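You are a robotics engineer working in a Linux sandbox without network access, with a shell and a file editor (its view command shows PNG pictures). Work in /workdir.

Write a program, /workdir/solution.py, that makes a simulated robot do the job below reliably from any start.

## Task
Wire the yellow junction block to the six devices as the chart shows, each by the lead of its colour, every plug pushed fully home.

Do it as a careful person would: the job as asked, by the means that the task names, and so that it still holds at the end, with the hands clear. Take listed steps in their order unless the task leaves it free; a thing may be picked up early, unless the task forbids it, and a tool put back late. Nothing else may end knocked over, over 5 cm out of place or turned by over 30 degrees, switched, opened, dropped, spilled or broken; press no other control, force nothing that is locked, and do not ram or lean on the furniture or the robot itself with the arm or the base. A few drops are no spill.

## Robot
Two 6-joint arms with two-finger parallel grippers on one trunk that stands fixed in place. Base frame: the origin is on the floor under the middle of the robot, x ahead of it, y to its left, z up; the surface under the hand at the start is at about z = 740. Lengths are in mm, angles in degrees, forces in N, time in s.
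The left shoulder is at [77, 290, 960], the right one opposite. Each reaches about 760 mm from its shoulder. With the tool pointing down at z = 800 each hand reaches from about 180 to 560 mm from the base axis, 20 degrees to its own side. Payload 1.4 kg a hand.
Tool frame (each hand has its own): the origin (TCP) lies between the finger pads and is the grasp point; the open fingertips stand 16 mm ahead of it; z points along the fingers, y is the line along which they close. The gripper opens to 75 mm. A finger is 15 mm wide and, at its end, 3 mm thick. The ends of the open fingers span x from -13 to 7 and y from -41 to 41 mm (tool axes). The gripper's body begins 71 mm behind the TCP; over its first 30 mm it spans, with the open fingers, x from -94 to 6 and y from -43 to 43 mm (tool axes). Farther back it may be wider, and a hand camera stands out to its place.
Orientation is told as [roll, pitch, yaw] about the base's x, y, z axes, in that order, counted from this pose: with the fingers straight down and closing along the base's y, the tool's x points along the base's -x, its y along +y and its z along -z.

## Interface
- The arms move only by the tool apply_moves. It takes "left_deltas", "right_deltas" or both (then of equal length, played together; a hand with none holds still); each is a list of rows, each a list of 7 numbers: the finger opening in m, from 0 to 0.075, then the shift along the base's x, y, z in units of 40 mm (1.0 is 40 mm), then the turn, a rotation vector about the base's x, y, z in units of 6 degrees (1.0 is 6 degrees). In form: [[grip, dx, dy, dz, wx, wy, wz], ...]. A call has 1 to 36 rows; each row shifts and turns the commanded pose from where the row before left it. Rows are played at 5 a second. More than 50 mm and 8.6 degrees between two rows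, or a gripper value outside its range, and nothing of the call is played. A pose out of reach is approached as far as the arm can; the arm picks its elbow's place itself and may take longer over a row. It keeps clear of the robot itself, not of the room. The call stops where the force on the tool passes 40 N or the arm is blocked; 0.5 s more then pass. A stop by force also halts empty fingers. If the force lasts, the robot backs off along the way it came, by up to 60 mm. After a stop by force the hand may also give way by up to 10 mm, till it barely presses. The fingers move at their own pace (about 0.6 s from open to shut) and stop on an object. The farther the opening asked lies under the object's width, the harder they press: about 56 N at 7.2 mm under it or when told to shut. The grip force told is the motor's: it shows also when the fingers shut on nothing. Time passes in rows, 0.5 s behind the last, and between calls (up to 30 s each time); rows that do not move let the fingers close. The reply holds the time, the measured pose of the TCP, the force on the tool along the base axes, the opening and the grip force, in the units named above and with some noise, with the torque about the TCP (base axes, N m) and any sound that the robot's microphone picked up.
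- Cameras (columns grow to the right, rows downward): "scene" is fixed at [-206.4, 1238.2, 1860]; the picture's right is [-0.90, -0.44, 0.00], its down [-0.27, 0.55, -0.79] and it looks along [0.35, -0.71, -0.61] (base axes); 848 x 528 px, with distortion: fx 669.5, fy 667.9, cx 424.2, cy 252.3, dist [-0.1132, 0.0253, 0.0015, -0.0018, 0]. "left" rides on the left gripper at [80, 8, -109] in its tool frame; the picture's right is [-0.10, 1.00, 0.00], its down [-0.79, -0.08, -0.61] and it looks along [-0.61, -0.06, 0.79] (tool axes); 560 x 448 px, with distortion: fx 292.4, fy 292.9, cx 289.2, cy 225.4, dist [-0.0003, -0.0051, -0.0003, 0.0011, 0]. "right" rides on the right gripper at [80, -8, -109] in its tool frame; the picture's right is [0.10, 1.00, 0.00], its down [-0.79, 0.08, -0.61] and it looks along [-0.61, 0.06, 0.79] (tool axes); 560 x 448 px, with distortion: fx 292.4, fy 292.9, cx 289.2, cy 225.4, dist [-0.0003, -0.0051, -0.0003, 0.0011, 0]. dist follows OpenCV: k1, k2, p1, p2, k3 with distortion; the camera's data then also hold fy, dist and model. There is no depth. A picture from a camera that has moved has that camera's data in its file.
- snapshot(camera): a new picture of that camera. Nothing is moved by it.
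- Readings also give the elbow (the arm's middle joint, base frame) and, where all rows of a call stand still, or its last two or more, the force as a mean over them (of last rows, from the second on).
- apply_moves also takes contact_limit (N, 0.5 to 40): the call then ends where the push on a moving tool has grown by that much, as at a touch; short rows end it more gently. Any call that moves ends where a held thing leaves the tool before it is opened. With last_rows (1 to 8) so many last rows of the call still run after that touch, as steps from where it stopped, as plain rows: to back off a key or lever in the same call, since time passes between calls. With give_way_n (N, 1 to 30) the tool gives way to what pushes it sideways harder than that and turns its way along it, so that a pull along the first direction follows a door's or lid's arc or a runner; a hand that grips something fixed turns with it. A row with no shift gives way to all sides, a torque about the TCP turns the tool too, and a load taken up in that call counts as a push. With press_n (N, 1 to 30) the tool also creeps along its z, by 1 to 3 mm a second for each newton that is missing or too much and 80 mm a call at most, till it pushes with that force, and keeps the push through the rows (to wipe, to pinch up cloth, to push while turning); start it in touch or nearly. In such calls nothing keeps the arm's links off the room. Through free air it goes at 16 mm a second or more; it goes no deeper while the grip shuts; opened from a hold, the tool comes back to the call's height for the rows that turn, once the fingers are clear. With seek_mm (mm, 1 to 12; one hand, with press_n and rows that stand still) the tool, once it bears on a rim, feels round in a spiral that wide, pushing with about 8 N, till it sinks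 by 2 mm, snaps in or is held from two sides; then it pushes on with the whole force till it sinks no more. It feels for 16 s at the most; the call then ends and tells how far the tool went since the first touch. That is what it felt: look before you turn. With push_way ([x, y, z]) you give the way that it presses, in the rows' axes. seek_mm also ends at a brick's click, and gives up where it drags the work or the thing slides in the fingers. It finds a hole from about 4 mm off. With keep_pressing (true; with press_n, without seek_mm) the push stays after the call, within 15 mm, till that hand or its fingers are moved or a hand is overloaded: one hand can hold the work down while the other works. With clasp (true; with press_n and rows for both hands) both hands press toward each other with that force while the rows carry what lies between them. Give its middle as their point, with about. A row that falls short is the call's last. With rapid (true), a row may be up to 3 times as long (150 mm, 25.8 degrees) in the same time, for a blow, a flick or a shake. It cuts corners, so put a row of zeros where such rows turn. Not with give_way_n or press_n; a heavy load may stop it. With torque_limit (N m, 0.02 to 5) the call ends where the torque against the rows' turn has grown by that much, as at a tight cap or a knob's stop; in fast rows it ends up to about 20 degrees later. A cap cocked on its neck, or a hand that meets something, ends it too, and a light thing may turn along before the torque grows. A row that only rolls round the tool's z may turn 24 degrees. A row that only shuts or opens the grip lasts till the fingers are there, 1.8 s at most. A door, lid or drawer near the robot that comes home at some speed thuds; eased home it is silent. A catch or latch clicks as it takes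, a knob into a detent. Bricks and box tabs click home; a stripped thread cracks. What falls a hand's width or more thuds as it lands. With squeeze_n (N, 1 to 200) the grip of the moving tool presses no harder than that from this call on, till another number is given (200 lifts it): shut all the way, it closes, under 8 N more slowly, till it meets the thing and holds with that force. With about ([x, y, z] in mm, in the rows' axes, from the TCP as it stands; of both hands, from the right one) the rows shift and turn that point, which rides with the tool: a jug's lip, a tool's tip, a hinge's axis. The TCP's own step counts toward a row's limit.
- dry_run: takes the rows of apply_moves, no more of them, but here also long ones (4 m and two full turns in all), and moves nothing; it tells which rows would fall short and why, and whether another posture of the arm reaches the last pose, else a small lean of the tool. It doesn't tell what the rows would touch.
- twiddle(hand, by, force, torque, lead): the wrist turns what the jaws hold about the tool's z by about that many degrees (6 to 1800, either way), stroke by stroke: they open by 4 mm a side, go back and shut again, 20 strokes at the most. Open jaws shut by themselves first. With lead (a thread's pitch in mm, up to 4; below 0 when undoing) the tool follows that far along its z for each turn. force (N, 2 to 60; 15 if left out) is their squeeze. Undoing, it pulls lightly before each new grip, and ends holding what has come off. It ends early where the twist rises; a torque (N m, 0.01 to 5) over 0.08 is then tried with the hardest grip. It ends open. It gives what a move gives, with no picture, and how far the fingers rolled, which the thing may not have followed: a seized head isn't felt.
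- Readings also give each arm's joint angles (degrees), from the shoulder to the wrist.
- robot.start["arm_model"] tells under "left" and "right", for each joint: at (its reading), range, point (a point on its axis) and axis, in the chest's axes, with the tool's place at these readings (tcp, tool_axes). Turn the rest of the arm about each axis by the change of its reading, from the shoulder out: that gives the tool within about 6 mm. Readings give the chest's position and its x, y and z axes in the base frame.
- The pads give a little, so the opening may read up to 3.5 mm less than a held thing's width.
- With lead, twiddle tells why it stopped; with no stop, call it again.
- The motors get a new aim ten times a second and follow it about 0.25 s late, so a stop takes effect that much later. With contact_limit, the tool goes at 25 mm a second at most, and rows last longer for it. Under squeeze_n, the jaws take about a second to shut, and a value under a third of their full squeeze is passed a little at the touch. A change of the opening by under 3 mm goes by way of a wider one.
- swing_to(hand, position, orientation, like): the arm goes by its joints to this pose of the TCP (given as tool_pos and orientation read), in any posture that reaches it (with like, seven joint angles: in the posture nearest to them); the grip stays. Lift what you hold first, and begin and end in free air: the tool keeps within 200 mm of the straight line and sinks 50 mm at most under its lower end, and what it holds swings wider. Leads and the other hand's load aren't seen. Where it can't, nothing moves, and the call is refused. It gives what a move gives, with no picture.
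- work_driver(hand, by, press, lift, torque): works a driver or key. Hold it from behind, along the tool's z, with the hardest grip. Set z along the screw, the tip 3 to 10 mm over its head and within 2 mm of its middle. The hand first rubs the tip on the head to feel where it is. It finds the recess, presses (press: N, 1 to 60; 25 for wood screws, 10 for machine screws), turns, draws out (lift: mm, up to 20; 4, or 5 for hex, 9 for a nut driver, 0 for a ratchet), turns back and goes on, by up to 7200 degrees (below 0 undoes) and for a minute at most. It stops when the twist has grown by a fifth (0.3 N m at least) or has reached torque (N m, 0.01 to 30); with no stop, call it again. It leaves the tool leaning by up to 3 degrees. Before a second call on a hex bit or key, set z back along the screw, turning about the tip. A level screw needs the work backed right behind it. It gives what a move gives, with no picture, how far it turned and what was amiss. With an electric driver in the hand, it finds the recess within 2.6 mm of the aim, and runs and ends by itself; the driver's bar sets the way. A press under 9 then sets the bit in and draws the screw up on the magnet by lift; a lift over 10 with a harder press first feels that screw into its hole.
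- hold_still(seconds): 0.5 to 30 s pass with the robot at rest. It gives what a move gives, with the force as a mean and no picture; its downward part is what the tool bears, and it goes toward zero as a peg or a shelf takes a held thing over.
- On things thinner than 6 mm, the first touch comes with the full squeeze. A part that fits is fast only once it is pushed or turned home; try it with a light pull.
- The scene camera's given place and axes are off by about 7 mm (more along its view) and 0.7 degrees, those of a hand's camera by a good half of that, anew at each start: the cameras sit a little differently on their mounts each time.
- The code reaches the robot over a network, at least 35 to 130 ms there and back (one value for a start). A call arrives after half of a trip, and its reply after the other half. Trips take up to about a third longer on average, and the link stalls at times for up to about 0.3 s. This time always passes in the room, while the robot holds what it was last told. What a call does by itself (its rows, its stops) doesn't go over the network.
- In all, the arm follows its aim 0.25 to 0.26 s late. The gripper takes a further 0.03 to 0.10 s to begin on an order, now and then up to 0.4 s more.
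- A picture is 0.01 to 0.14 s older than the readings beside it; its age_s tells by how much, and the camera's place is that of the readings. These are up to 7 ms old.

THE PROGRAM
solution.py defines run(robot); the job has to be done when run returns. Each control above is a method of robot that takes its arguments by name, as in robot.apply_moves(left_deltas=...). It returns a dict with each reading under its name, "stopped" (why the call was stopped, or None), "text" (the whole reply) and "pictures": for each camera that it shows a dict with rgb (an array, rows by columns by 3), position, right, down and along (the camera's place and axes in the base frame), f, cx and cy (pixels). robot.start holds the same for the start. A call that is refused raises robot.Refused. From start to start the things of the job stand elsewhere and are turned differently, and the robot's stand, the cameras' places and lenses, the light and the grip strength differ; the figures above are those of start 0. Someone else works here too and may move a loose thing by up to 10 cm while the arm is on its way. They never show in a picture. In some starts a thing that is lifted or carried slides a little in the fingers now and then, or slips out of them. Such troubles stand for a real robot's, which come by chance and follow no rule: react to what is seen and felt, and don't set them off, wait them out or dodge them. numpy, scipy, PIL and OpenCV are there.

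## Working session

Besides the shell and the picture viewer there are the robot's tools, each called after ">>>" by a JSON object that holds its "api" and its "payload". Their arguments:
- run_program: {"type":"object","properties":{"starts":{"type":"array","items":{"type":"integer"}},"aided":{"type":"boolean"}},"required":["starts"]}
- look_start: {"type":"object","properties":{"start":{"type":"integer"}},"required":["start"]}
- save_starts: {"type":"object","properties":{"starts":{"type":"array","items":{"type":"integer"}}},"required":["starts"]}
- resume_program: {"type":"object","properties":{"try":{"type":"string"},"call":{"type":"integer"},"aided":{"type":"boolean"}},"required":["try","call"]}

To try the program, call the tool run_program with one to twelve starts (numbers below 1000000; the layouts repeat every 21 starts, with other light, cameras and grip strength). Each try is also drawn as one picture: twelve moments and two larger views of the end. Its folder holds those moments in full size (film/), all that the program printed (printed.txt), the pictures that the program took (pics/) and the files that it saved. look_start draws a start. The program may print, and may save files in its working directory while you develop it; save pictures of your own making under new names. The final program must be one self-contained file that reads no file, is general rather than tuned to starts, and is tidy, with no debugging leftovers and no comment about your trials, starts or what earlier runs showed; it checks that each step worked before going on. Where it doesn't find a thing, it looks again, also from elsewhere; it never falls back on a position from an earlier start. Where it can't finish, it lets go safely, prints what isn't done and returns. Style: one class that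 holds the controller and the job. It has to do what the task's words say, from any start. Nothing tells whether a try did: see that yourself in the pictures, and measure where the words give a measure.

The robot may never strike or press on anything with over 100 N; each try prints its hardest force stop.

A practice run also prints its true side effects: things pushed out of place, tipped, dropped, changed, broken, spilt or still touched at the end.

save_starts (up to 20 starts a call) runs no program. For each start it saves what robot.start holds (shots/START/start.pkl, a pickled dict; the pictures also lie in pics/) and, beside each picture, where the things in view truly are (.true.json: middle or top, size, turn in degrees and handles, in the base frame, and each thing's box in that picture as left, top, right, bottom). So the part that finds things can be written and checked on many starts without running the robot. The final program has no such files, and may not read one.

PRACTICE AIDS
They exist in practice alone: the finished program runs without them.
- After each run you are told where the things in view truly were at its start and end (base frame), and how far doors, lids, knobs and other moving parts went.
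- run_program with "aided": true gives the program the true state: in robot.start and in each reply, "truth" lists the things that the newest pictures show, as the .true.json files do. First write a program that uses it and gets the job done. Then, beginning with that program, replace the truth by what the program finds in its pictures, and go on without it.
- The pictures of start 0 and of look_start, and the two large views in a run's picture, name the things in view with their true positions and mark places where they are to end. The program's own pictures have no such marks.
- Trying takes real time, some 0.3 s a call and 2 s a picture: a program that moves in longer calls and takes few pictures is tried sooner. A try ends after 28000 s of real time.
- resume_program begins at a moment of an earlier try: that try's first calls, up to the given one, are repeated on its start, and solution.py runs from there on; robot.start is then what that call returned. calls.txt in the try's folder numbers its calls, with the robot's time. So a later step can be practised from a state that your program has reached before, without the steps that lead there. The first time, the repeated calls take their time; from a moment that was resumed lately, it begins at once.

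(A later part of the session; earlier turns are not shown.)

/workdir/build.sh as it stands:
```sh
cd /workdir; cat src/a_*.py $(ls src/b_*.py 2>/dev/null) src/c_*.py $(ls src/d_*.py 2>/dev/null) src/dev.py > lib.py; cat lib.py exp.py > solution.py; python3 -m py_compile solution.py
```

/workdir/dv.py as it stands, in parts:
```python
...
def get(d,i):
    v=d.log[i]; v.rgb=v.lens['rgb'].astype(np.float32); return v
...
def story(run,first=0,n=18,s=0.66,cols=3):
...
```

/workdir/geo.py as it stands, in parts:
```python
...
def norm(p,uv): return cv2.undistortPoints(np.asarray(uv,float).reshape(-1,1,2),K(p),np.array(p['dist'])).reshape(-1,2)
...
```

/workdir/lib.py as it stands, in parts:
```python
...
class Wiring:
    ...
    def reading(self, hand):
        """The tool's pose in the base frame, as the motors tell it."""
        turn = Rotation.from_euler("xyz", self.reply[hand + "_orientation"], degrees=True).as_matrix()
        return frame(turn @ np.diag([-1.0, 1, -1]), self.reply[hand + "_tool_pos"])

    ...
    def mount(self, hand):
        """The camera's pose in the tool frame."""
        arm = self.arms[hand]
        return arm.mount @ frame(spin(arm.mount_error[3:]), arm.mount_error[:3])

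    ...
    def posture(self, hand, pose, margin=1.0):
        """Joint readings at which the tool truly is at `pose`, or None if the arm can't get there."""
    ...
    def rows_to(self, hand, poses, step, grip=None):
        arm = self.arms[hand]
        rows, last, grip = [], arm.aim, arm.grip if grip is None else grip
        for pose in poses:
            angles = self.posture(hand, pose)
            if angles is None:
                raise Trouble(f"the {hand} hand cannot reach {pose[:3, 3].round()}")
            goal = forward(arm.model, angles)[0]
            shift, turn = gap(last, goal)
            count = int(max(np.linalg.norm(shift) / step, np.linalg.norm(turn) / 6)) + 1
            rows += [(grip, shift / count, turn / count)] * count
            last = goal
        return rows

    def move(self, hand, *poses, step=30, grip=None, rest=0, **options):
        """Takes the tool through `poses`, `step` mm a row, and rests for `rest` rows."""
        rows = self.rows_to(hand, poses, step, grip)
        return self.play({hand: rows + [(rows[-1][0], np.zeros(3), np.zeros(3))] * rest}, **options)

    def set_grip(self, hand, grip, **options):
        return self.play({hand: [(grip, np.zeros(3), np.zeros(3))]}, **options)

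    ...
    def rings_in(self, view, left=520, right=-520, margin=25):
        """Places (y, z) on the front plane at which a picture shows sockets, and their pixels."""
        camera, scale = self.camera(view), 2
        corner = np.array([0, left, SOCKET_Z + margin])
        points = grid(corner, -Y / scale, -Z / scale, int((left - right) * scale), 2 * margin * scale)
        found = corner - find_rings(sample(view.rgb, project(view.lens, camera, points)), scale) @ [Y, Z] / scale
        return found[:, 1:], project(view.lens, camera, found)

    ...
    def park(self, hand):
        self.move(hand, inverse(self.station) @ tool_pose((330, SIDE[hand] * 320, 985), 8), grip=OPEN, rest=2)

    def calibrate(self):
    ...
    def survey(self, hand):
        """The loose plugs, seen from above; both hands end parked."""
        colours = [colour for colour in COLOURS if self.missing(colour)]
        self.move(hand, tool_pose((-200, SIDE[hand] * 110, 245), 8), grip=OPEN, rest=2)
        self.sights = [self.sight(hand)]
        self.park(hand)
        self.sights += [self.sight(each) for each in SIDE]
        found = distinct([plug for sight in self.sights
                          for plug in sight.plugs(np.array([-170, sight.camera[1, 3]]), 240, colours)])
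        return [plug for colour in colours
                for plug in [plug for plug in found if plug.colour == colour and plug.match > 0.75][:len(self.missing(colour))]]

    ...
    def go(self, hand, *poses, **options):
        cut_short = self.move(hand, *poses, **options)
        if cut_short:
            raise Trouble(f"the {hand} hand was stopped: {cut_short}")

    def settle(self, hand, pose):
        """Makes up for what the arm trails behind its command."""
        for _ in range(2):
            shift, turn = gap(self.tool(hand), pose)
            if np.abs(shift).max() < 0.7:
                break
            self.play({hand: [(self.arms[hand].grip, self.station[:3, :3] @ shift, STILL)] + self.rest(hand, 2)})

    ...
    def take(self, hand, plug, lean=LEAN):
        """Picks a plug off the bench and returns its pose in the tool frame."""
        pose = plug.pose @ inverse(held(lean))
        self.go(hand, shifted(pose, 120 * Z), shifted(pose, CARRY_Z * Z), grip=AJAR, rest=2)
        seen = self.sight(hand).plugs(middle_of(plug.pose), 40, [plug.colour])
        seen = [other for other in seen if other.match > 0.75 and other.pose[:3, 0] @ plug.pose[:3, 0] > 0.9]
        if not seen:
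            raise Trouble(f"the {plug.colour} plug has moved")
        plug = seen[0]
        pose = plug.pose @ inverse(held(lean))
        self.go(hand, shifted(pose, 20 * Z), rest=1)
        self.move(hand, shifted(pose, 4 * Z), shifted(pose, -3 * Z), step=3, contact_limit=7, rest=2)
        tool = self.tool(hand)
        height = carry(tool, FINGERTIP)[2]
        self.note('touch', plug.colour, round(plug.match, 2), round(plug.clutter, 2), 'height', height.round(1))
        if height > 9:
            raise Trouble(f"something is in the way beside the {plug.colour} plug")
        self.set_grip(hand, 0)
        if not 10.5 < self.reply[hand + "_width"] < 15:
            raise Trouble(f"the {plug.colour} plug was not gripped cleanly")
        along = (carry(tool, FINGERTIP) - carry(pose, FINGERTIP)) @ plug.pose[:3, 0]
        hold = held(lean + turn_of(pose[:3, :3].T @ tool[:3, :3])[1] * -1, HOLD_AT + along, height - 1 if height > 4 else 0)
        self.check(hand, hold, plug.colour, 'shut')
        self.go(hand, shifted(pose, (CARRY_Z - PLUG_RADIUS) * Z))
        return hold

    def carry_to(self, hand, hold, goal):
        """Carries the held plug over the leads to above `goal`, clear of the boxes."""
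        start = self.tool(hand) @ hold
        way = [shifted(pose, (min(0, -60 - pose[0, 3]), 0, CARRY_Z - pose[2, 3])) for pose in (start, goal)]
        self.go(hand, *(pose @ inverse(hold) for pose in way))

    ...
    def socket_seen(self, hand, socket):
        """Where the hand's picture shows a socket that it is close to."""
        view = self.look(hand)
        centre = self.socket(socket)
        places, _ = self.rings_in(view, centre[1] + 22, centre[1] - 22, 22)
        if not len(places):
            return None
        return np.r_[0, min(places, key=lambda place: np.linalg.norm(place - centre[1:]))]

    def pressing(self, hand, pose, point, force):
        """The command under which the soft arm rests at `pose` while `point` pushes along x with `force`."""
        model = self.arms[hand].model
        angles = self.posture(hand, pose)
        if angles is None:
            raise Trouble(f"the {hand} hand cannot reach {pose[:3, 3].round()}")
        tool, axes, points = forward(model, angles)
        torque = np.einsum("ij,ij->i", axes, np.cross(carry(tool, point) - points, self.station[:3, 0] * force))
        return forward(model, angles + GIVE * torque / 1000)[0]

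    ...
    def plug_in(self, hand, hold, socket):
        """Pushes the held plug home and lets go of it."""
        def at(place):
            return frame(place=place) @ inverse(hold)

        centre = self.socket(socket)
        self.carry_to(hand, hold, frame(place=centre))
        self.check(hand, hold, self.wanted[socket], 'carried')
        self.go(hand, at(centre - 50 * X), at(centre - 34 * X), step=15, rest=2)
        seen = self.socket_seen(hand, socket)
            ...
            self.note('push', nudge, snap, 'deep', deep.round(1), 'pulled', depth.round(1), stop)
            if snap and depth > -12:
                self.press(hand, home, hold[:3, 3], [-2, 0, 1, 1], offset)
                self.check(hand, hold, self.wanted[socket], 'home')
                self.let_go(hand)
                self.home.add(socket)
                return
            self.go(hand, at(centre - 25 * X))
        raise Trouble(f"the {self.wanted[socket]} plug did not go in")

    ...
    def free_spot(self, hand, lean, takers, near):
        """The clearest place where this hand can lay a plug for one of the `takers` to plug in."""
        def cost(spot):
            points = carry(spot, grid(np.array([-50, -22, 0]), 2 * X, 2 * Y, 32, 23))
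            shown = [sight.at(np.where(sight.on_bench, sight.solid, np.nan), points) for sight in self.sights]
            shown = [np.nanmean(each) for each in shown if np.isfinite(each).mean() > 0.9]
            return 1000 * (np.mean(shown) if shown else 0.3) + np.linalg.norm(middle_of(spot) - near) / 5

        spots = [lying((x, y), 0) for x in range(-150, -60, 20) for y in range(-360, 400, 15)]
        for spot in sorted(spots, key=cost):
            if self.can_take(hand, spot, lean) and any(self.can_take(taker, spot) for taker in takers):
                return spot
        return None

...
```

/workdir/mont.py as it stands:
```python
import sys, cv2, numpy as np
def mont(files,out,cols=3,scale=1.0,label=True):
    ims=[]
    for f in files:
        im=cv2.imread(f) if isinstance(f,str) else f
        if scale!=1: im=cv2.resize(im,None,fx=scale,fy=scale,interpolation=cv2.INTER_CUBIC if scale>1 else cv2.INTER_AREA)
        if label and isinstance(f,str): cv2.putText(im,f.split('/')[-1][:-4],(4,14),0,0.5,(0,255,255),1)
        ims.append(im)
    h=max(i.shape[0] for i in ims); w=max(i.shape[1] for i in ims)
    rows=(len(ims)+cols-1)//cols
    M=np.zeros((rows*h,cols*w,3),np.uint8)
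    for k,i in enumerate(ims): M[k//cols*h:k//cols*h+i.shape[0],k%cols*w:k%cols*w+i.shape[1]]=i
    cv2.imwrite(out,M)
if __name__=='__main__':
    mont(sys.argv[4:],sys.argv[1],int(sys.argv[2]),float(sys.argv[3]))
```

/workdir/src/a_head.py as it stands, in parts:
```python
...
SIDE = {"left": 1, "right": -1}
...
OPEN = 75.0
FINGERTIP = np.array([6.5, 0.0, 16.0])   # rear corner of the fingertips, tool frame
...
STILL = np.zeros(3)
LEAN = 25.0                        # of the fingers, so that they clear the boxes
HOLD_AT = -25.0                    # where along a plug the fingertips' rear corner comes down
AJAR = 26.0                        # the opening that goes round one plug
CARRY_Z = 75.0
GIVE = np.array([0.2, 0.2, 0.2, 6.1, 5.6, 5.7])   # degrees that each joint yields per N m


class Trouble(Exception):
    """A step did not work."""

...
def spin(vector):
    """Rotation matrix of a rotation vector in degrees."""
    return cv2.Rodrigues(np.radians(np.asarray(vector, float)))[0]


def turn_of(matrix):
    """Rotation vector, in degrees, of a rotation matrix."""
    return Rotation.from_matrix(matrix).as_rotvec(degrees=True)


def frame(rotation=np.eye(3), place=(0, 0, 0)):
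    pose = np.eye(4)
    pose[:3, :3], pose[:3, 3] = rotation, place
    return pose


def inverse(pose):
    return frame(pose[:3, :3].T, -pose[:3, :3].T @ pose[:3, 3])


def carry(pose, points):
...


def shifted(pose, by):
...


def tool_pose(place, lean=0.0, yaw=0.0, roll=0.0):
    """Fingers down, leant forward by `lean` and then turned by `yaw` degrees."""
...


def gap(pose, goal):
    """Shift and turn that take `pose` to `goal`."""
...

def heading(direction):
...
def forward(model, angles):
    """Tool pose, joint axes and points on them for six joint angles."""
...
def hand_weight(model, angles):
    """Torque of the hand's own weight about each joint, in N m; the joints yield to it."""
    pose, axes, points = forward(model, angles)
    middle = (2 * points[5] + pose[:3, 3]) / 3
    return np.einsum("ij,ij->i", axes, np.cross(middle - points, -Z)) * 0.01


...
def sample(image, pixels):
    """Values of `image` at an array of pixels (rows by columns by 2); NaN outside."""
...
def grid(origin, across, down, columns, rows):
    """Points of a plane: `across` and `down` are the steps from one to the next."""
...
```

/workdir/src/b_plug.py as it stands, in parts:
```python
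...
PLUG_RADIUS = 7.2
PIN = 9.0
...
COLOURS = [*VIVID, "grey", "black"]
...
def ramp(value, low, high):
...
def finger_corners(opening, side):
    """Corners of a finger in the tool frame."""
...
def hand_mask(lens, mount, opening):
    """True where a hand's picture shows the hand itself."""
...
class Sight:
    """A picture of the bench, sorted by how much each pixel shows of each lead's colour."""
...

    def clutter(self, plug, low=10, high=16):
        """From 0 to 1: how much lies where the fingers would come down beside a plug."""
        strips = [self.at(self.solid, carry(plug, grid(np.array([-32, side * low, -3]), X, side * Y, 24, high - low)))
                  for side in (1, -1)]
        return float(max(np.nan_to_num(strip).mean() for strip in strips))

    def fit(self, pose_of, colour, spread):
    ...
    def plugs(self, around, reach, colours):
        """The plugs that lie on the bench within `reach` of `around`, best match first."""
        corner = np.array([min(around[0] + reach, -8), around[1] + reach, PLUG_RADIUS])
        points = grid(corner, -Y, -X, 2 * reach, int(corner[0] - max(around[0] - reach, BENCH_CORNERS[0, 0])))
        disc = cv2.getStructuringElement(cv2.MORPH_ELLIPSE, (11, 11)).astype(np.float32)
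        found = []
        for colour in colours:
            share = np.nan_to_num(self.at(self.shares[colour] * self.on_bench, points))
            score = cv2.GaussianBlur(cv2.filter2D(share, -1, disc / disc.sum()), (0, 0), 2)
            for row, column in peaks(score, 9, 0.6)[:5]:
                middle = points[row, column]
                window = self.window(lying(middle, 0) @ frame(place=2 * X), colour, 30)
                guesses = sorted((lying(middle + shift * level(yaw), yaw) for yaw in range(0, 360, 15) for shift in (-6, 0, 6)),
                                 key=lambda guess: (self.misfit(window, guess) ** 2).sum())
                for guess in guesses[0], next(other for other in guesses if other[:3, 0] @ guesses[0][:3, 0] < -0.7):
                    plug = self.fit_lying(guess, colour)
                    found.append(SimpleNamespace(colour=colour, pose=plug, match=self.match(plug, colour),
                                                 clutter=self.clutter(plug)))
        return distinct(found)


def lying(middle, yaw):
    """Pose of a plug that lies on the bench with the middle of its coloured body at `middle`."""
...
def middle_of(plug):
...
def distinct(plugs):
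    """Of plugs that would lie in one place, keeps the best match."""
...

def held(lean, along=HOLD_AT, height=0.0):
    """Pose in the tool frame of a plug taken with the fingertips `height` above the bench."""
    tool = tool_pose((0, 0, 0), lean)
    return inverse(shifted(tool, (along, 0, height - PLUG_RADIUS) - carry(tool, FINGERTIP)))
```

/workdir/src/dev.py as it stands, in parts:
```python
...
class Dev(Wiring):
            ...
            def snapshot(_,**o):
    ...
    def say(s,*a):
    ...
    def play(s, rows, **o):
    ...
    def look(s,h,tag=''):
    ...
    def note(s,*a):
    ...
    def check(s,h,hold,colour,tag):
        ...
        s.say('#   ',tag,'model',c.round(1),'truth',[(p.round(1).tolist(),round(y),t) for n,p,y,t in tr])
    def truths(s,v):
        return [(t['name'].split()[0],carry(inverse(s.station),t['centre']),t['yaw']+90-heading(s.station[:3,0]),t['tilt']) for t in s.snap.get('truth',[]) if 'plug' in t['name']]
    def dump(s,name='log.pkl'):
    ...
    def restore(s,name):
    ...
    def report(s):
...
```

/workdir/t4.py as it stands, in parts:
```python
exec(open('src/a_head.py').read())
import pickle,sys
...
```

```bash
cd /workdir && cp -r src src_v1 && python3 - <<'E'
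import re
p='src/a_head.py'; s=open(p).read()
s=s.replace('''CARRY_Z = 75.0
''','''CARRY_Z = 75.0
HOIST_Z = 590.0                    # a lead that is held this high by one plug hangs free
CABLE = 430.0                      # length between the plugs
BOX_TOP = 72.0
TOUCH_Z = 2.5                      # height of FINGERTIP when the pads touch the bench
''')
open(p,'w').write(s)
p='src/b_plug.py'; s=open(p).read()
s=s.replace('''    def clutter(self, plug, low=10, high=16):
        """From 0 to 1: how much lies where the fingers would come down beside a plug."""
        strips = [self.at(self.solid, carry(plug, grid(np.array([-32, side * low, -3]), X, side * Y, 24, high - low)))
                  for side in (1, -1)]
        return float(max(np.nan_to_num(strip).mean() for strip in strips))
''','''    def clutter(self, plug, colour):
        """From 0 to 1: how much lies on a plug, or where the fingers would come down beside it."""
        beside = [self.at(self.solid, carry(plug, grid(np.array([-32, side * 10.5, -3]), X, side * Y, 36, 6)))
                  for side in (1, -1)]
        on_top = 1 - self.at(self.shares[colour], carry(plug, grid(np.array([-30, -3.5, 2]), X, Y, 14, 8)))
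        return float(max(np.nan_to_num(strip).mean() for strip in (*beside, on_top)))
''')
s=s.replace("clutter=self.clutter(plug)))","clutter=self.clutter(plug, colour)))")
s=s.replace("def held(lean, along=HOLD_AT, height=0.0):","def held(lean, along=HOLD_AT, height=TOUCH_Z):")
s+='''

def loop_between(first, second):
    """Points (x, y) along which a lead comes to lie between the sockets at these two y."""
    t = np.linspace(0, 1, 60)
    span = second - first
    depth = 0.44 * np.sqrt(max(CABLE ** 2 - span ** 2, 0))
    return np.c_[-45 - depth * 4 * t * (1 - t), first + span * t * t * (3 - 2 * t)]
'''
open(p,'w').write(s)
E
cat > src/d_job.py <<'E'

    # ------------------------------------------------------------ finding the plugs

    def sight(self, hand):
        view = self.look(hand)
        return Sight(view.lens, self.camera(view), hand_mask(view.lens, self.mount(hand), view.opening))

    def missing(self, colour):
        return [socket for socket, wanted in self.wanted.items() if wanted == colour and socket not in self.home]

    def survey(self, hand):
        """The loose plugs, seen from above; both hands end parked."""
        colours = [colour for colour in COLOURS if self.missing(colour)]
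        self.move(hand, tool_pose((-200, SIDE[hand] * 110, 245), 8), grip=OPEN, rest=2)
        self.sights = [self.sight(hand)]
        self.park(hand)
        self.sights += [self.sight(each) for each in SIDE]
        found = distinct([plug for sight in self.sights
                          for plug in sight.plugs(np.array([-170, sight.camera[1, 3]]), 240, colours)
                          if plug.match > 0.75 and middle_of(plug.pose)[0] < -22])
        return [plug for colour in colours
                for plug in [plug for plug in found if plug.colour == colour][:len(self.missing(colour))]]

    def crowding(self, spots, colour):
        """How much lies on the bench about each spot, the lead of this colour aside."""
        corner, cell = np.array([-340.0, -460, 5]), 4
        points = grid(corner, cell * Y, cell * X, 240, 90)
        total, weight = 0.003, 0.01
        for sight in self.sights:
            others = np.clip(sight.solid - cv2.dilate(sight.shares[colour], np.ones((5, 5), np.uint8)), 0, 1)
            shown = sight.at(np.where(sight.on_bench, others, np.nan), points)
            near = np.isfinite(shown) * np.exp(-np.abs(points[..., 1] - sight.camera[1, 3]) / 100)
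            total, weight = total + np.nan_to_num(shown) * near, weight + near
        crowd = cv2.GaussianBlur((total / weight).astype(np.float32), (0, 0), 18 / cell)
        return sample(crowd, (np.asarray(spots)[None, :, 1::-1] - corner[1::-1]) / cell)[0]

    # ------------------------------------------------------------ what the arms can do

    def can_reach(self, hand, pose):
        camera = self.station @ pose @ self.mount(hand)
        return (camera[0, 3] > 205 or pose[2, 3] > 150) and self.posture(hand, pose, 4) is not None

    def can_take(self, hand, plug, lean=LEAN):
        pose = plug @ inverse(held(lean))
        corners = carry(pose, np.vstack([finger_corners(AJAR, side) for side in (1, -1)]))
        edges = corners + np.linspace(0, 1, 8)[:, None, None, None] * (corners[:, None] - corners)
        return (not ((edges[..., 0] > -3) & (edges[..., 2] < BOX_TOP)).any()
                and all(self.can_reach(hand, shifted(pose, height * Z)) for height in (0, 110)))

    def can_plug(self, hand, socket):
        return all(self.can_reach(hand, frame(place=self.socket(socket) + off) @ inverse(held(LEAN)))
                   for off in (5 * X, 40 * Z - 60 * X))

    def aloft(self, hand, x, y, z):
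        """Pose for a hanging lead: the higher the hand, the more its fingers point up and away."""
        rise = ramp(z, 100, HOIST_Z)
        bearing = heading(carry(self.station, (x, y, z)) - self.arms[hand].model.points[0])
        return tool_pose((x, y, z), LEAN + 85 * rise, min(0.5, 1.5 * rise) * bearing)

    def way_down(self, hand, spot, socket):
        """Poses that lay a hanging lead's lower plug on `spot`, pointing ahead, and end near a socket."""
        x, y = spot[:2]
        span = self.sockets[socket] - y
        return [self.aloft(hand, *place) for place in (
            (x + 35, y, HOIST_Z), (x + 35, y, 510), (x - 20, y, 430), (x - 55, y + 0.3 * span, 300),
            (-150, y + 0.8 * span, 170))]

    # ------------------------------------------------------------ one plug

    def go(self, hand, *poses, **options):
        cut_short = self.move(hand, *poses, **options)
        if cut_short:
            raise Trouble(f"the {hand} hand was stopped: {cut_short}")

    def go_by(self, hand, shift, rows=1, rest=0):
        grip = self.arms[hand].grip
        return self.play({hand: [(grip, self.station[:3, :3] @ shift / rows, STILL)] * rows + [(grip, STILL, STILL)] * rest})

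    def settle(self, hand, pose):
        """Makes up for what the arm trails behind its command."""
        for _ in range(2):
            shift = gap(self.tool(hand), pose)[0]
            if np.abs(shift).max() < 0.7:
                break
            self.go_by(hand, shift, rest=2)

    def check_hold(self, hand):
        if self.reply[hand + "_width"] < 8:
            raise Trouble(f"the plug has slipped out of the {hand} hand")

    def take(self, hand, plug, lean=LEAN):
        """Picks a plug off the bench and returns its pose in the tool frame."""
        pose = plug.pose @ inverse(held(lean))
        self.go(hand, shifted(pose, 110 * Z), shifted(pose, CARRY_Z * Z), grip=AJAR, rest=2)
        seen = self.sight(hand).plugs(middle_of(plug.pose), 40, [plug.colour])
        seen = [other for other in seen if other.match > 0.75 and other.pose[:3, 0] @ plug.pose[:3, 0] > 0.9]
        if not seen:
            raise Trouble(f"the {plug.colour} plug has moved")
        self.note('hover', plug.colour, 'match', round(seen[0].match, 2), 'clutter', round(plug.clutter, 2), round(seen[0].clutter, 2))
        plug = seen[0]
        pose = plug.pose @ inverse(held(lean))
        self.go(hand, shifted(pose, 18 * Z), rest=1)
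        self.move(hand, shifted(pose, 2 * Z), shifted(pose, -5.5 * Z), step=3, contact_limit=7, rest=2)
        tool = self.tool(hand)
        height = carry(tool, FINGERTIP)[2]
        if height > 9:
            raise Trouble(f"something is in the way beside the {plug.colour} plug")
        self.set_grip(hand, 0)
        self.note('touch', plug.colour, 'height', height.round(1), 'width', self.reply[hand + "_width"])
        if not 10.5 < self.reply[hand + "_width"] < 15:
            raise Trouble(f"the {plug.colour} plug was not gripped cleanly")
        along = (carry(tool, FINGERTIP) - carry(pose, FINGERTIP)) @ plug.pose[:3, 0]
        hold = held(lean - turn_of(pose[:3, :3].T @ tool[:3, :3])[1], HOLD_AT + along, height if height > 4.5 else TOUCH_Z)
        self.check(hand, hold, plug.colour, 'shut')
        self.go(hand, shifted(pose, (CARRY_Z - PLUG_RADIUS) * Z))
        self.check_hold(hand)
        return hold

    def hoist(self, hand, way_down, colour):
        """Draws the held lead out from under the others, and lays it on top of them."""
        x, y, z = self.tool(hand)[:3, 3]
        self.go(hand, *(self.aloft(hand, (x - 130) / 2, y, z) for z in (180, 300, 420)), step=20)
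        self.note('lag', gap(self.reading(hand), self.arms[hand].aim)[0].round(1))
        self.check_hold(hand)
        top = self.aloft(hand, (x - 130) / 2, y, HOIST_Z)
        self.go(hand, top, step=10)
        self.check_hold(hand)
        self.spy(colour, hand, 'top')
        shift, turn = gap(top, way_down[0])
        shares = (1 - np.cos(np.linspace(0, np.pi, 14 + int(np.linalg.norm(shift) / 30))[1:])) / 2
        self.go(hand, *(frame(spin(share * turn) @ top[:3, :3], top[:3, 3] + share * shift) for share in shares), step=48, rest=6)
        self.check_hold(hand)
        self.spy(colour, hand, 'over', 3)
        self.go(hand, *way_down[1:3], step=12)
        self.spy(colour, hand, 'down')
        self.go(hand, *way_down[3:], step=20)
        self.check_hold(hand)
        self.spy(colour, hand, 'laid')

    def carry_to(self, hand, hold, goal):
        """Carries the held plug over the leads to above `goal`, clear of the boxes."""
        start = self.tool(hand) @ hold
        way = [shifted(pose, (min(0, -60 - pose[0, 3]), 0, max(0, CARRY_Z - pose[2, 3]))) for pose in (start, goal)]
        self.go(hand, *(pose @ inverse(hold) for pose in way))
        self.check_hold(hand)

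    def put_down(self, hand, hold, goal):
        self.carry_to(hand, hold, goal)
        pose = goal @ inverse(hold)
        self.go(hand, shifted(pose, 20 * Z))
        self.move(hand, pose, step=4, contact_limit=7)
        self.let_go(hand)

    def let_go(self, hand):
        self.set_grip(hand, AJAR)
        tool = self.tool(hand)
        back = shifted(tool, -40 * tool[:3, 2])
        self.move(hand, back, shifted(back, max(0, 120 - back[2, 3]) * Z))

    def socket_seen(self, hand, socket):
        """Where the hand's picture shows a socket that it is close to."""
        view = self.look(hand)
        centre = self.socket(socket)
        places, _ = self.rings_in(view, centre[1] + 22, centre[1] - 22, 22)
        if not len(places):
            return None
        return np.r_[0, min(places, key=lambda place: np.linalg.norm(place - centre[1:]))]

    def pressing(self, hand, pose, point, force):
        """The command under which the soft arm rests at `pose` while `point` pushes along x with `force`."""
        model = self.arms[hand].model
        angles = self.posture(hand, pose)
        if angles is None:
            raise Trouble(f"the {hand} hand cannot reach {pose[:3, 3].round()}")
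        tool, axes, points = forward(model, angles)
        torque = np.einsum("ij,ij->i", axes, np.cross(carry(tool, point) - points, self.station[:3, 0] * force))
        give = GIVE * torque / 1000
        return forward(model, angles + np.sign(give) * np.interp(np.abs(give), (0, 12, 25), (0, 12, 16.5)))[0]

    def press(self, hand, pose, point, forces, offset):
        rows, last = [], self.arms[hand].aim
        for force in forces:
            goal = shifted(self.pressing(hand, pose, point, force), offset)
            rows.append((self.arms[hand].grip, *gap(last, goal)))
            last = goal
        return self.play({hand: rows})

    def plug_in(self, hand, hold, socket):
        """Pushes the held plug home and lets go of it."""
        def at(place):
            return frame(place=place) @ inverse(hold)

        centre = self.socket(socket)
        self.carry_to(hand, hold, frame(place=centre))
        self.check(hand, hold, self.wanted[socket], 'carried')
        self.go(hand, at(centre - 50 * X), at(centre - 34 * X), step=15, rest=2)
        seen = self.socket_seen(hand, socket)
        self.note('socket', socket, None if seen is None else (seen - centre).round(1))
        if seen is not None:
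            centre = seen
        for nudge in (STILL, 2.5 * Z, -2.5 * Z, 2.5 * Y, -2.5 * Y):
            near = at(centre + nudge - (PIN + 4) * X)
            self.go(hand, near, step=8, rest=2)
            self.settle(hand, near)
            self.check_hold(hand)
            offset = self.arms[hand].aim[:3, 3] - self.pressing(hand, near, hold[:3, 3], 0)[:3, 3]
            home = at(centre + nudge)
            self.go_by(hand, (PIN + 4) * X, 3)
            stop = self.press(hand, home, hold[:3, 3], [2, 4, 6, 8, 10, 12, 14, 15, 15, 15], offset)
            snap = "snap" in self.reply["text"]
            deep = (self.tool(hand) @ hold)[0, 3]
            self.press(hand, home, hold[:3, 3], [11, 7, 3, 0, -2, -4, -4, -4] if not stop else [0, -2, -4, -4, -4], offset)
            depth = (self.tool(hand) @ hold)[0, 3]
            self.note('push', nudge, snap, 'deep', deep.round(1), 'pulled', depth.round(1), stop)
            if snap and depth > -12:
                self.press(hand, home, hold[:3, 3], [-2, 0, 1, 1], offset)
                self.let_go(hand)
                self.home.add(socket)
                return
            self.go(hand, at(centre - 25 * X))
        raise Trouble(f"the {self.wanted[socket]} plug did not go in")

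    # ------------------------------------------------------------ the job

    def free_spot(self, hand, colour, takers, near):
        """The clearest place where this hand can lay a plug for one of the `takers` to plug in."""
        spots = np.array([(x, y) for x in range(-150, -60, 20) for y in range(-360, 400, 15)])
        cost = self.crowding(spots, colour) + np.linalg.norm(spots - near[:2], axis=1) / 3000
        for spot in (lying(spots[k], 0) for k in np.argsort(cost)):
            if self.can_take(hand, spot) and any(self.can_take(taker, spot) for taker in takers):
                return spot
        return None

    def landing(self, hand, colour):
        """Cost, socket for the held plug and way down that leave the other plug best placed."""
        choices = []
        for first, second in permutations(self.missing(colour)):
            if self.can_plug(hand, first):
                outward = np.sign(self.sockets[second] - self.sockets[first])
                spots = np.array([(x, self.sockets[first] + outward * apart)
                                  for x in (-85, -105, -125) for apart in range(80, 290, 10)])
                cost = (self.crowding(spots, colour) + np.abs(spots[:, 1] - self.sockets[second]) / 6000
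                        + 0.01 * (spots[:, 0] < -90))
                choices += [(cost[k], first, second, spots[k]) for k in np.flatnonzero(np.isfinite(cost))]
        for cost, first, second, spot in sorted(choices, key=lambda choice: choice[0]):
            way = self.way_down(hand, spot, first)
            if (all(self.can_reach(hand, pose) for pose in way)
                    and any(self.can_plug(other, second) and self.can_take(other, lying(spot, 0)) for other in SIDE)):
                return cost, first, way
        return None

    def hindrance(self, plugs):
        """For each lead: how much the later ones get buried, at best, if it is the next."""
        def cover(colour, plug):
            loop = loop_between(*(self.sockets[k] for k in self.missing(colour)))
            body = carry(plug.pose, np.outer((-30, -15, 0), X))[:, None, :2]
            return np.exp(-(np.linalg.norm(loop - body, axis=2).min() / 25) ** 2)

        colours = list({plug.colour: None for plug in plugs if len(self.missing(plug.colour)) == 2})
        covers = np.array([[cover(colour, plug) for plug in plugs] for colour in colours])
        least = {}
        for order in permutations(range(len(colours))):
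            cost = 0.0
            for place, k in enumerate(order[1:], 1):
                own = [plug.colour == colours[k] for plug in plugs]
                buried = 1 - np.prod(1 - 0.8 * covers[list(order[:place])][:, own], axis=0)
                cost += buried.prod() + 0.1 * buried.sum()
            if order:
                least[colours[order[0]]] = min(cost, least.get(colours[order[0]], cost))
        return least

    def options(self, plugs):
        hindrance, landings = self.hindrance(plugs), {}
        for plug in plugs:
            place = middle_of(plug.pose)
            sockets = self.missing(plug.colour)
            cost = 4 * plug.clutter + sum(colour == plug.colour and np.linalg.norm(spot - place) < 40
                                          for colour, spot in self.setbacks)
            for hand, side in SIDE.items():
                if not self.can_take(hand, plug.pose):
                    continue
                if len(sockets) == 1:
                    yield cost - 5 + 2 * (not self.can_plug(hand, sockets[0])) - side * place[1] / 5000, plug, hand, sockets[0], None
                    continue
                if (hand, plug.colour) not in landings:
                    landings[hand, plug.colour] = self.landing(hand, plug.colour)
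                if landings[hand, plug.colour]:
                    crowd, socket, way = landings[hand, plug.colour]
                    yield cost + hindrance[plug.colour] + 5 * crowd - side * place[1] / 5000, plug, hand, socket, way

    def wire(self):
        hand = "left"
        for _ in range(24):
            if len(self.home) == len(self.wanted):
                break
            plugs = self.survey(hand)
            self.note('plugs', [(p.colour, middle_of(p.pose)[:2].round().tolist(), round(heading(p.pose[:3, 0])), round(p.match, 2), round(p.clutter, 2)) for p in plugs])
            options = list(self.options(plugs))
            if not options:
                break
            cost, plug, hand, socket, way = min(options, key=lambda option: option[0])
            self.note('== job', plug.colour, middle_of(plug.pose)[:2].round(), hand[0], socket, round(float(cost), 2), '' if way is None else (way[0][:2, 3] - (35, 0)).round())
            pluggers = [other for other in SIDE if self.can_plug(other, socket)]
            try:
                hold = self.take(hand, plug)
                try:
                    if way:
                        self.hoist(hand, way, plug.colour)
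                    if hand in pluggers:
                        self.plug_in(hand, hold, socket)
                    else:
                        self.put_down(hand, hold, self.free_spot(hand, plug.colour, pluggers, self.socket(socket)))
                except Trouble:
                    if self.reply[hand + "_width"] > 8:
                        self.put_down(hand, hold, self.free_spot(hand, plug.colour, pluggers, self.tool(hand)[:3, 3]))
                    raise
            except Trouble as trouble:
                self.note('TROUBLE', trouble)
                self.setbacks.append((plug.colour, middle_of(plug.pose)))
                self.let_go(hand)
        self.survey(hand)
        self.note('== end')
E
python3 - <<'E'
p='/workdir/src/dev.py'; s=open(p).read()
s=s.replace("    def truths(s,v):","""    def spy(s,colour,h,tag,n=1):
        if not s.aided: return
        for k in range(n):
            s.robot.snapshot(camera='scene'); T=s.tool(h)[:3,3]
            s.say('#   ',tag,'tcp',T.round(),[(p.round().tolist(),round(y),t) for n_,p,y,t in s.truths(None) if n_==colour and np.linalg.norm(p-T)>60])
            if k<n-1: s.go_by(h,STILL,2)
    def truths(s,v):""")
open(p,'w').write(s)
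E
cat > exp.py <<'E'
RESUME='/workdir/runs/011_start2/cal.pkl'
def run(robot):
    d=Dev(robot)
    try:
        if robot.start['time']>1:
            d.restore(RESUME)
            for h in SIDE: d.arms[h].aim=d.reading(h)
        else: d.calibrate(); d.report(); d.dump('cal.pkl')
        dev=sorted(range(6,len(d.sockets)),key=lambda k:-d.sockets[k])
        d.wanted=dict(enumerate('grey orange green purple black yellow'.split()))
        d.wanted.update(zip(dev,'orange green purple grey yellow black'.split()))
        d.wire(); print('home',len(d.home),'setbacks',len(d.setbacks))
    finally:
        d.dump()
E
sh build.sh; cat > t9.py <<'E'
from dv import *
import time
d=off('011_start2'); d.home=set(); d.setbacks=[]
sv=[v for v in d.log if v.opening>70 and d.camera(v)[2,3]>300]
idx=[i for i,v in enumerate(d.log) if 62<v.time<64 or 60<v.time<61]; print(idx)
d.sights=[sight(d,get(d,i)) for i in idx]
t=time.time()
found=distinct([p for S in d.sights for p in S.plugs(np.array([-170,S.camera[1,3]]),240,COLOURS) if p.match>.75]); print(time.time()-t)
print(d.hindrance(found)); print(time.time()-t)
for c,p,h,s,w in sorted(d.options(found),key=lambda o:o[0]): print(round(float(c),2),p.colour,middle_of(p.pose)[:2].round(),round(p.clutter,2),h,s,w[0][:2,3].round())
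print(time.time()-t)
E
python3 t9.py
```

```text
[16, 17, 18]
1.7546133995056152
{'orange': np.float64(0.6419614029607585), 'yellow': np.float64(0.610610758709239), 'green': np.float64(0.3987975034283895), 'black': np.float64(0.6002018906266408), 'purple': np.float64(0.7900216600392592), 'grey': np.float64(0.9999771737798367)}
1.7955243587493896
0.47 green [-140. -354.] 0.0 right 2 [-50. 139.]
0.48 green [-181. -282.] 0.0 right 2 [-50. 139.]
0.69 yellow [-101. -200.] 0.01 right 5 [ -50. -265.]
0.74 yellow [ -69. -276.] 0.03 right 5 [ -50. -265.]
0.76 purple [-81. 287.] 0.0 left 3 [-50. 191.]
0.89 purple [-54. 208.] 0.03 left 3 [-50. 191.]
0.95 black [-126.   94.] 0.02 left 4 [ -50. -157.]
1.08 grey [-63. -30.] 0.0 right 9 [-50.  49.]
1.13 grey [ -78. -112.] 0.02 right 9 [-50.  49.]
1.16 grey [-63. -30.] 0.0 left 0 [ -50. -145.]
1.18 black [-142.   20.] 0.13 right 4 [ -50. -337.]
1.21 orange [-146.  233.] 0.14 left 1 [-50. 337.]
1.24 grey [ -78. -112.] 0.02 left 0 [ -50. -145.]
1.41 black [-142.   20.] 0.13 left 4 [ -50. -157.]
4.05 orange [-151.  166.] 0.85 left 1 [-50. 337.]
2.088876247406006
```

>>> {"api": "resume_program", "payload": {"try": "011_start2", "call": 41, "aided": true}}

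```text
start 2: the program ran to its end; ended at 784 s after 481 calls; force stops 0; side effects: none; picture: runs/013_start2/film.png
truly, at the start (base frame, mm): grey lead middle [335.0, -25.0, 743.0]; grey plug middle [472.0, -6.0, 747.0], turned -100.0 degrees; grey plug middle [458.0, -89.0, 747.0], turned -100.0 degrees; orange lead middle [257.0, 195.0, 744.0]; orange plug middle [388.0, 258.0, 747.0], turned -76.0 degrees; orange plug middle [383.0, 191.0, 747.0], turned -73.0 degrees; green lead middle [260.0, -360.0, 742.0]; green plug middle [354.0, -258.0, 747.0], turned -59.0 degrees; green plug middle [396.0, -331.0, 747.0], turned -60.0 degrees; purple lead middle [341.0, 236.0, 743.0]; purple plug middle [454.0, 312.0, 747.0], turned -74.0 degrees; purple plug middle [481.0, 233.0, 747.0], turned -74.0 degrees; black lead middle [274.0, 116.0, 745.0]; black plug middle [410.0, 118.0, 747.0], turned -107.0 degrees; black plug middle [393.0, 43.0, 747.0], turned -108.0 degrees; yellow lead middle [328.0, -259.0, 744.0]
truly, at the end (base frame, mm): grey lead middle [410.0, -22.0, 771.0]; grey plug middle [514.0, -166.0, 780.0], turned -91.0 degrees; grey plug middle [514.0, 120.0, 780.0], turned -90.0 degrees; orange lead middle [404.0, 226.0, 760.0]; orange plug middle [514.0, 370.0, 780.0], turned -90.0 degrees; orange plug middle [514.0, 82.0, 780.0], turned -90.0 degrees; green lead middle [397.0, 167.0, 756.0]; green plug middle [513.0, 292.0, 780.0], turned -88.0 degrees; green plug middle [514.0, 44.0, 780.0], turned -91.0 degrees; purple lead middle [447.0, 118.0, 759.0]; purple plug middle [370.0, 259.0, 748.0], turned 18.0 degrees; purple plug middle [406.0, 192.0, 747.0], turned 55.0 degrees; black lead middle [406.0, -184.0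, 782.0]; black plug middle [514.0, -320.0, 780.0], turned 90.0 degrees; black plug middle [514.0, -32.0, 779.0], turned -89.0 degrees; yellow lead middle [411.0, -184.0, 773.0]
home 12 setbacks 1
```

```bash
cd /workdir && cat > lg.sh <<'E'
grep '^#' runs/$1/dev.txt | grep -E "${2:-job|TROUBLE|touch|push|socket|hover}" | sed 's/np.float64//g' | cut -c3-${3:-140}
E
sh lg.sh 013_start2 'job|TROUBLE|touch|push|socket|hover|top|over|down|laid|lag' 130; python3 -c "
from dv import *
story('013_start2',0,18)"
```

```text
68.2 == job green [-140. -354.] r 2 0.47 [-85. 139.]
73.3 hover green match 0.99 clutter 0.0 0.01
78.2 touch green height 0.8 width 12.4
83.7 lag [ 0.7 -0.5  2.6]
   top tcp [-137. -356.  587.] [([-121.0, -347.0, 115.0], 178, 4)]
   over tcp [-49. 140. 589.] [([-65.0, 153.0, 116.0], 204, 2)]
   over tcp [-49. 140. 589.] [([-65.0, 160.0, 116.0], 203, 3)]
   over tcp [-49. 141. 589.] [([-65.0, 160.0, 116.0], 203, 3)]
   down tcp [-103.  141.  428.] [([-95.0, 147.0, 19.0], 176, 49)]
   laid tcp [-148.   44.  170.] [([-100.0, 138.0, 7.0], 20, 89)]
109.2 socket 2 [ 0.  -0.7 -1.1]
119.1 push [0. 0. 0.] True deep 9.0 pulled -2.0 None
128.1 == job green [-92. 127.] l 6 -4.56 
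133.6 hover green match 0.99 clutter 0.12 0.0
138.6 touch green height -0.1 width 12.4
143.8 socket 6 [ 0.  -0.5 -0.6]
151.4 push [0. 0. 0.] True deep 4.3 pulled -3.5 None
160.8 == job purple [-81. 287.] l 3 0.3 [-85. 191.]
165.6 hover purple match 0.99 clutter 0.0 0.0
170.7 touch purple height -0.3 width 12.4
175.9 lag [ 0.8 -0.4  3.3]
   top tcp [-109.  283.  587.] [([-97.0, 312.0, 110.0], 182, 6)]
   over tcp [-50. 190. 588.] [([-50.0, 215.0, 110.0], 175, 4)]
   over tcp [-50. 190. 587.] [([-63.0, 213.0, 110.0], 175, 2)]
   over tcp [-50. 190. 587.] [([-63.0, 184.0, 110.0], 175, 4)]
   down tcp [-105.  190.  430.] [([-85.0, 204.0, 17.0], 191, 54)]
   laid tcp [-149.   24.  171.] [([-89.0, 192.0, 7.0], 226, 90)]
198.7 socket 3 [ 0.  -0.6 -0.7]
208.8 push [0. 0. 0.] True deep 5.5 pulled -4.3 None
217.9 == job purple [-82. 178.] l 8 -5.04 
223.2 hover purple match 0.99 clutter 0.0 0.0
228.3 touch purple height -0.3 width 12.4
233.4 socket 8 [ 0.   0.4 -0.6]
243.4 push [0. 0. 0.] True deep 4.8 pulled -3.1 None
252.3 == job yellow [ -72. -274.] r 5 0.41 [ -85. -315.]
257.4 hover yellow match 0.99 clutter 0.03 0.0
262.4 touch yellow height 0.2 width 12.4
267.6 lag [ 0.4 -0.1  2.3]
   top tcp [-103. -274.  587.] []
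   over tcp [ -50. -314.  589.] []
   over tcp [ -50. -314.  589.] []
   over tcp [ -50. -314.  589.] []
   down tcp [-105. -313.  430.] []
   laid tcp [-151. -139.  169.] []
290.5 socket 5 [ 0.  -0.8 -0.2]
298.2 push [0. 0. 0.] True deep 5.3 pulled -4.0 None
307.1 == job yellow [ -89. -280.] r 7 -3.58 
312.2 hover yellow match 0.99 clutter 0.37 0.0
317.1 touch yellow height 0.4 width 12.8
322.6 socket 7 [ 0.  -1.  -0.5]
330.2 push [0. 0. 0.] True deep 2.0 pulled -5.8 None
340.0 == job grey [-62. -29.] l 0 0.61 [ -85. -185.]
345.6 hover grey match 0.98 clutter 0.01 0.43
349.0 TROUBLE something is in the way beside the grey plug
356.3 == job orange [-151.  163.] l 1 0.26 [-85. 337.]
360.9 hover orange match 0.99 clutter 0.04 0.15
365.6 touch orange height 0.4 width 12.8
370.9 lag [ 1.4 -0.1  5.2]
   top tcp [-140.  163.  584.] [([-138.0, 210.0, 110.0], 169, 7)]
   over tcp [-48. 338. 585.] [([-67.0, 325.0, 110.0], 181, 3)]
   over tcp [-48. 338. 585.] [([-61.0, 325.0, 109.0], 183, 3)]
   over tcp [-48. 338. 585.] [([-45.0, 338.0, 109.0], 180, 2)]
   down tcp [-104.  337.  427.] [([-78.0, 358.0, 17.0], 173, 54)]
   laid tcp [-149.  113.  170.] [([-79.0, 341.0, 7.0], 41, 90)]
394.7 socket 1 None
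403.5 push [0. 0. 0.] True deep 5.6 pulled -3.8 None
412.5 == job orange [-71. 326.] l 11 -4.37 
417.5 hover orange match 0.99 clutter 0.17 0.0
422.5 touch orange height -0.4 width 12.4
427.8 socket 11 [ 0.  -0.4 -0.9]
435.6 push [0. 0. 0.] True deep 4.0 pulled -4.1 None
445.5 == job black [-142.   19.] r 4 0.81 [ -85. -337.]
451.0 hover black match 0.97 clutter 0.18 0.08
455.9 touch black height 1.4 width 12.4
461.3 lag [ 0.2 -1.2  3.9]
   top tcp [-136.   22.  588.] [([-150.0, 21.0, 109.0], 202, 1)]
   over tcp [ -49. -335.  588.] [([-44.0, -318.0, 113.0], 178, 4)]
   over tcp [ -49. -335.  588.] [([-46.0, -322.0, 113.0], 178, 4)]
   over tcp [ -49. -335.  588.] [([-46.0, -322.0, 113.0], 178, 4)]
   down tcp [-105. -335.  431.] [([-81.0, -325.0, 17.0], 163, 54)]
   laid tcp [-150. -112.  171.] [([-85.0, -311.0, 7.0], -64, 90)]
486.4 socket 4 [ 0.  -0.9 -0.7]
495.2 push [0. 0. 0.] True deep 7.6 pulled -1.9 None
504.2 == job black [ -82. -303.] r 10 -4.94 
508.5 hover black match 0.96 clutter 0.03 0.14
513.5 touch black height 0.3 width 13.2
518.8 socket 10 [ 0.   0.7 -1. ]
526.4 push [0. 0. 0.] True deep 2.4 pulled -5.3 None
536.1 == job grey [-62. -30.] r 9 1.21 [-85. -21.]
540.6 hover grey match 0.97 clutter 0.01 0.01
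545.8 touch grey height -1.0 width 12.4
551.1 lag [1.8 0.2 3.7]
   top tcp [-99. -32. 588.] [([-84.0, -51.0, 116.0], 200, 7)]
   over tcp [-52. -21. 587.] [([-60.0, 19.0, 113.0], 199, 4)]
   over tcp [-52. -21. 587.] [([-74.0, 13.0, 113.0], 198, 3)]
   over tcp [-52. -21. 587.] [([-67.0, -18.0, 113.0], 198, 2)]
   down tcp [-106.  -22.  430.] [([-77.0, -18.0, 18.0], 213, 51)]
   laid tcp [-152. -157.  170.] [([-85.0, -27.0, 7.0], 36, 90)]
573.7 socket 9 [ 0.  -1.1 -0.3]
582.5 push [0. 0. 0.] True deep 4.9 pulled -3.3 None
591.9 == job grey [-84. -41.] r 0 -1.97 
596.5 hover grey match 0.98 clutter 0.01 0.01
601.6 touch grey height 0.1 width 12.4
620.5 == job grey [-111.  -15.] r 0 -2.92 
625.2 hover grey match 0.98 clutter 0.02 0.0
630.4 touch grey height 0.6 width 12.4
645.0 == job grey [-91. -29.] r 0 -1.98 
649.6 hover grey match 0.98 clutter 0.01 0.0
654.8 touch grey height 0.4 width 12.4
673.9 == job grey [-110.  -14.] r 0 -2.95 
678.5 hover grey match 0.98 clutter 0.01 0.0
683.7 touch grey height 0.8 width 12.4
698.2 == job grey [-93. -28.] r 0 -1.98 
702.7 hover grey match 0.98 clutter 0.01 0.0
707.9 touch grey height 0.5 width 12.4
722.7 == job grey [-115.  -14.] r 0 -2.93 
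727.3 hover grey match 0.98 clutter 0.02 0.0
732.4 touch grey height 1.2 width 12.4
751.7 == job grey [-72. -16.] l 0 -3.98 
756.5 hover grey match 0.98 clutter 0.0 0.0
761.7 touch grey height -0.8 width 12.4
767.4 socket 0 None
775.1 push [0. 0. 0.] True deep 5.0 pulled -3.7 None
```

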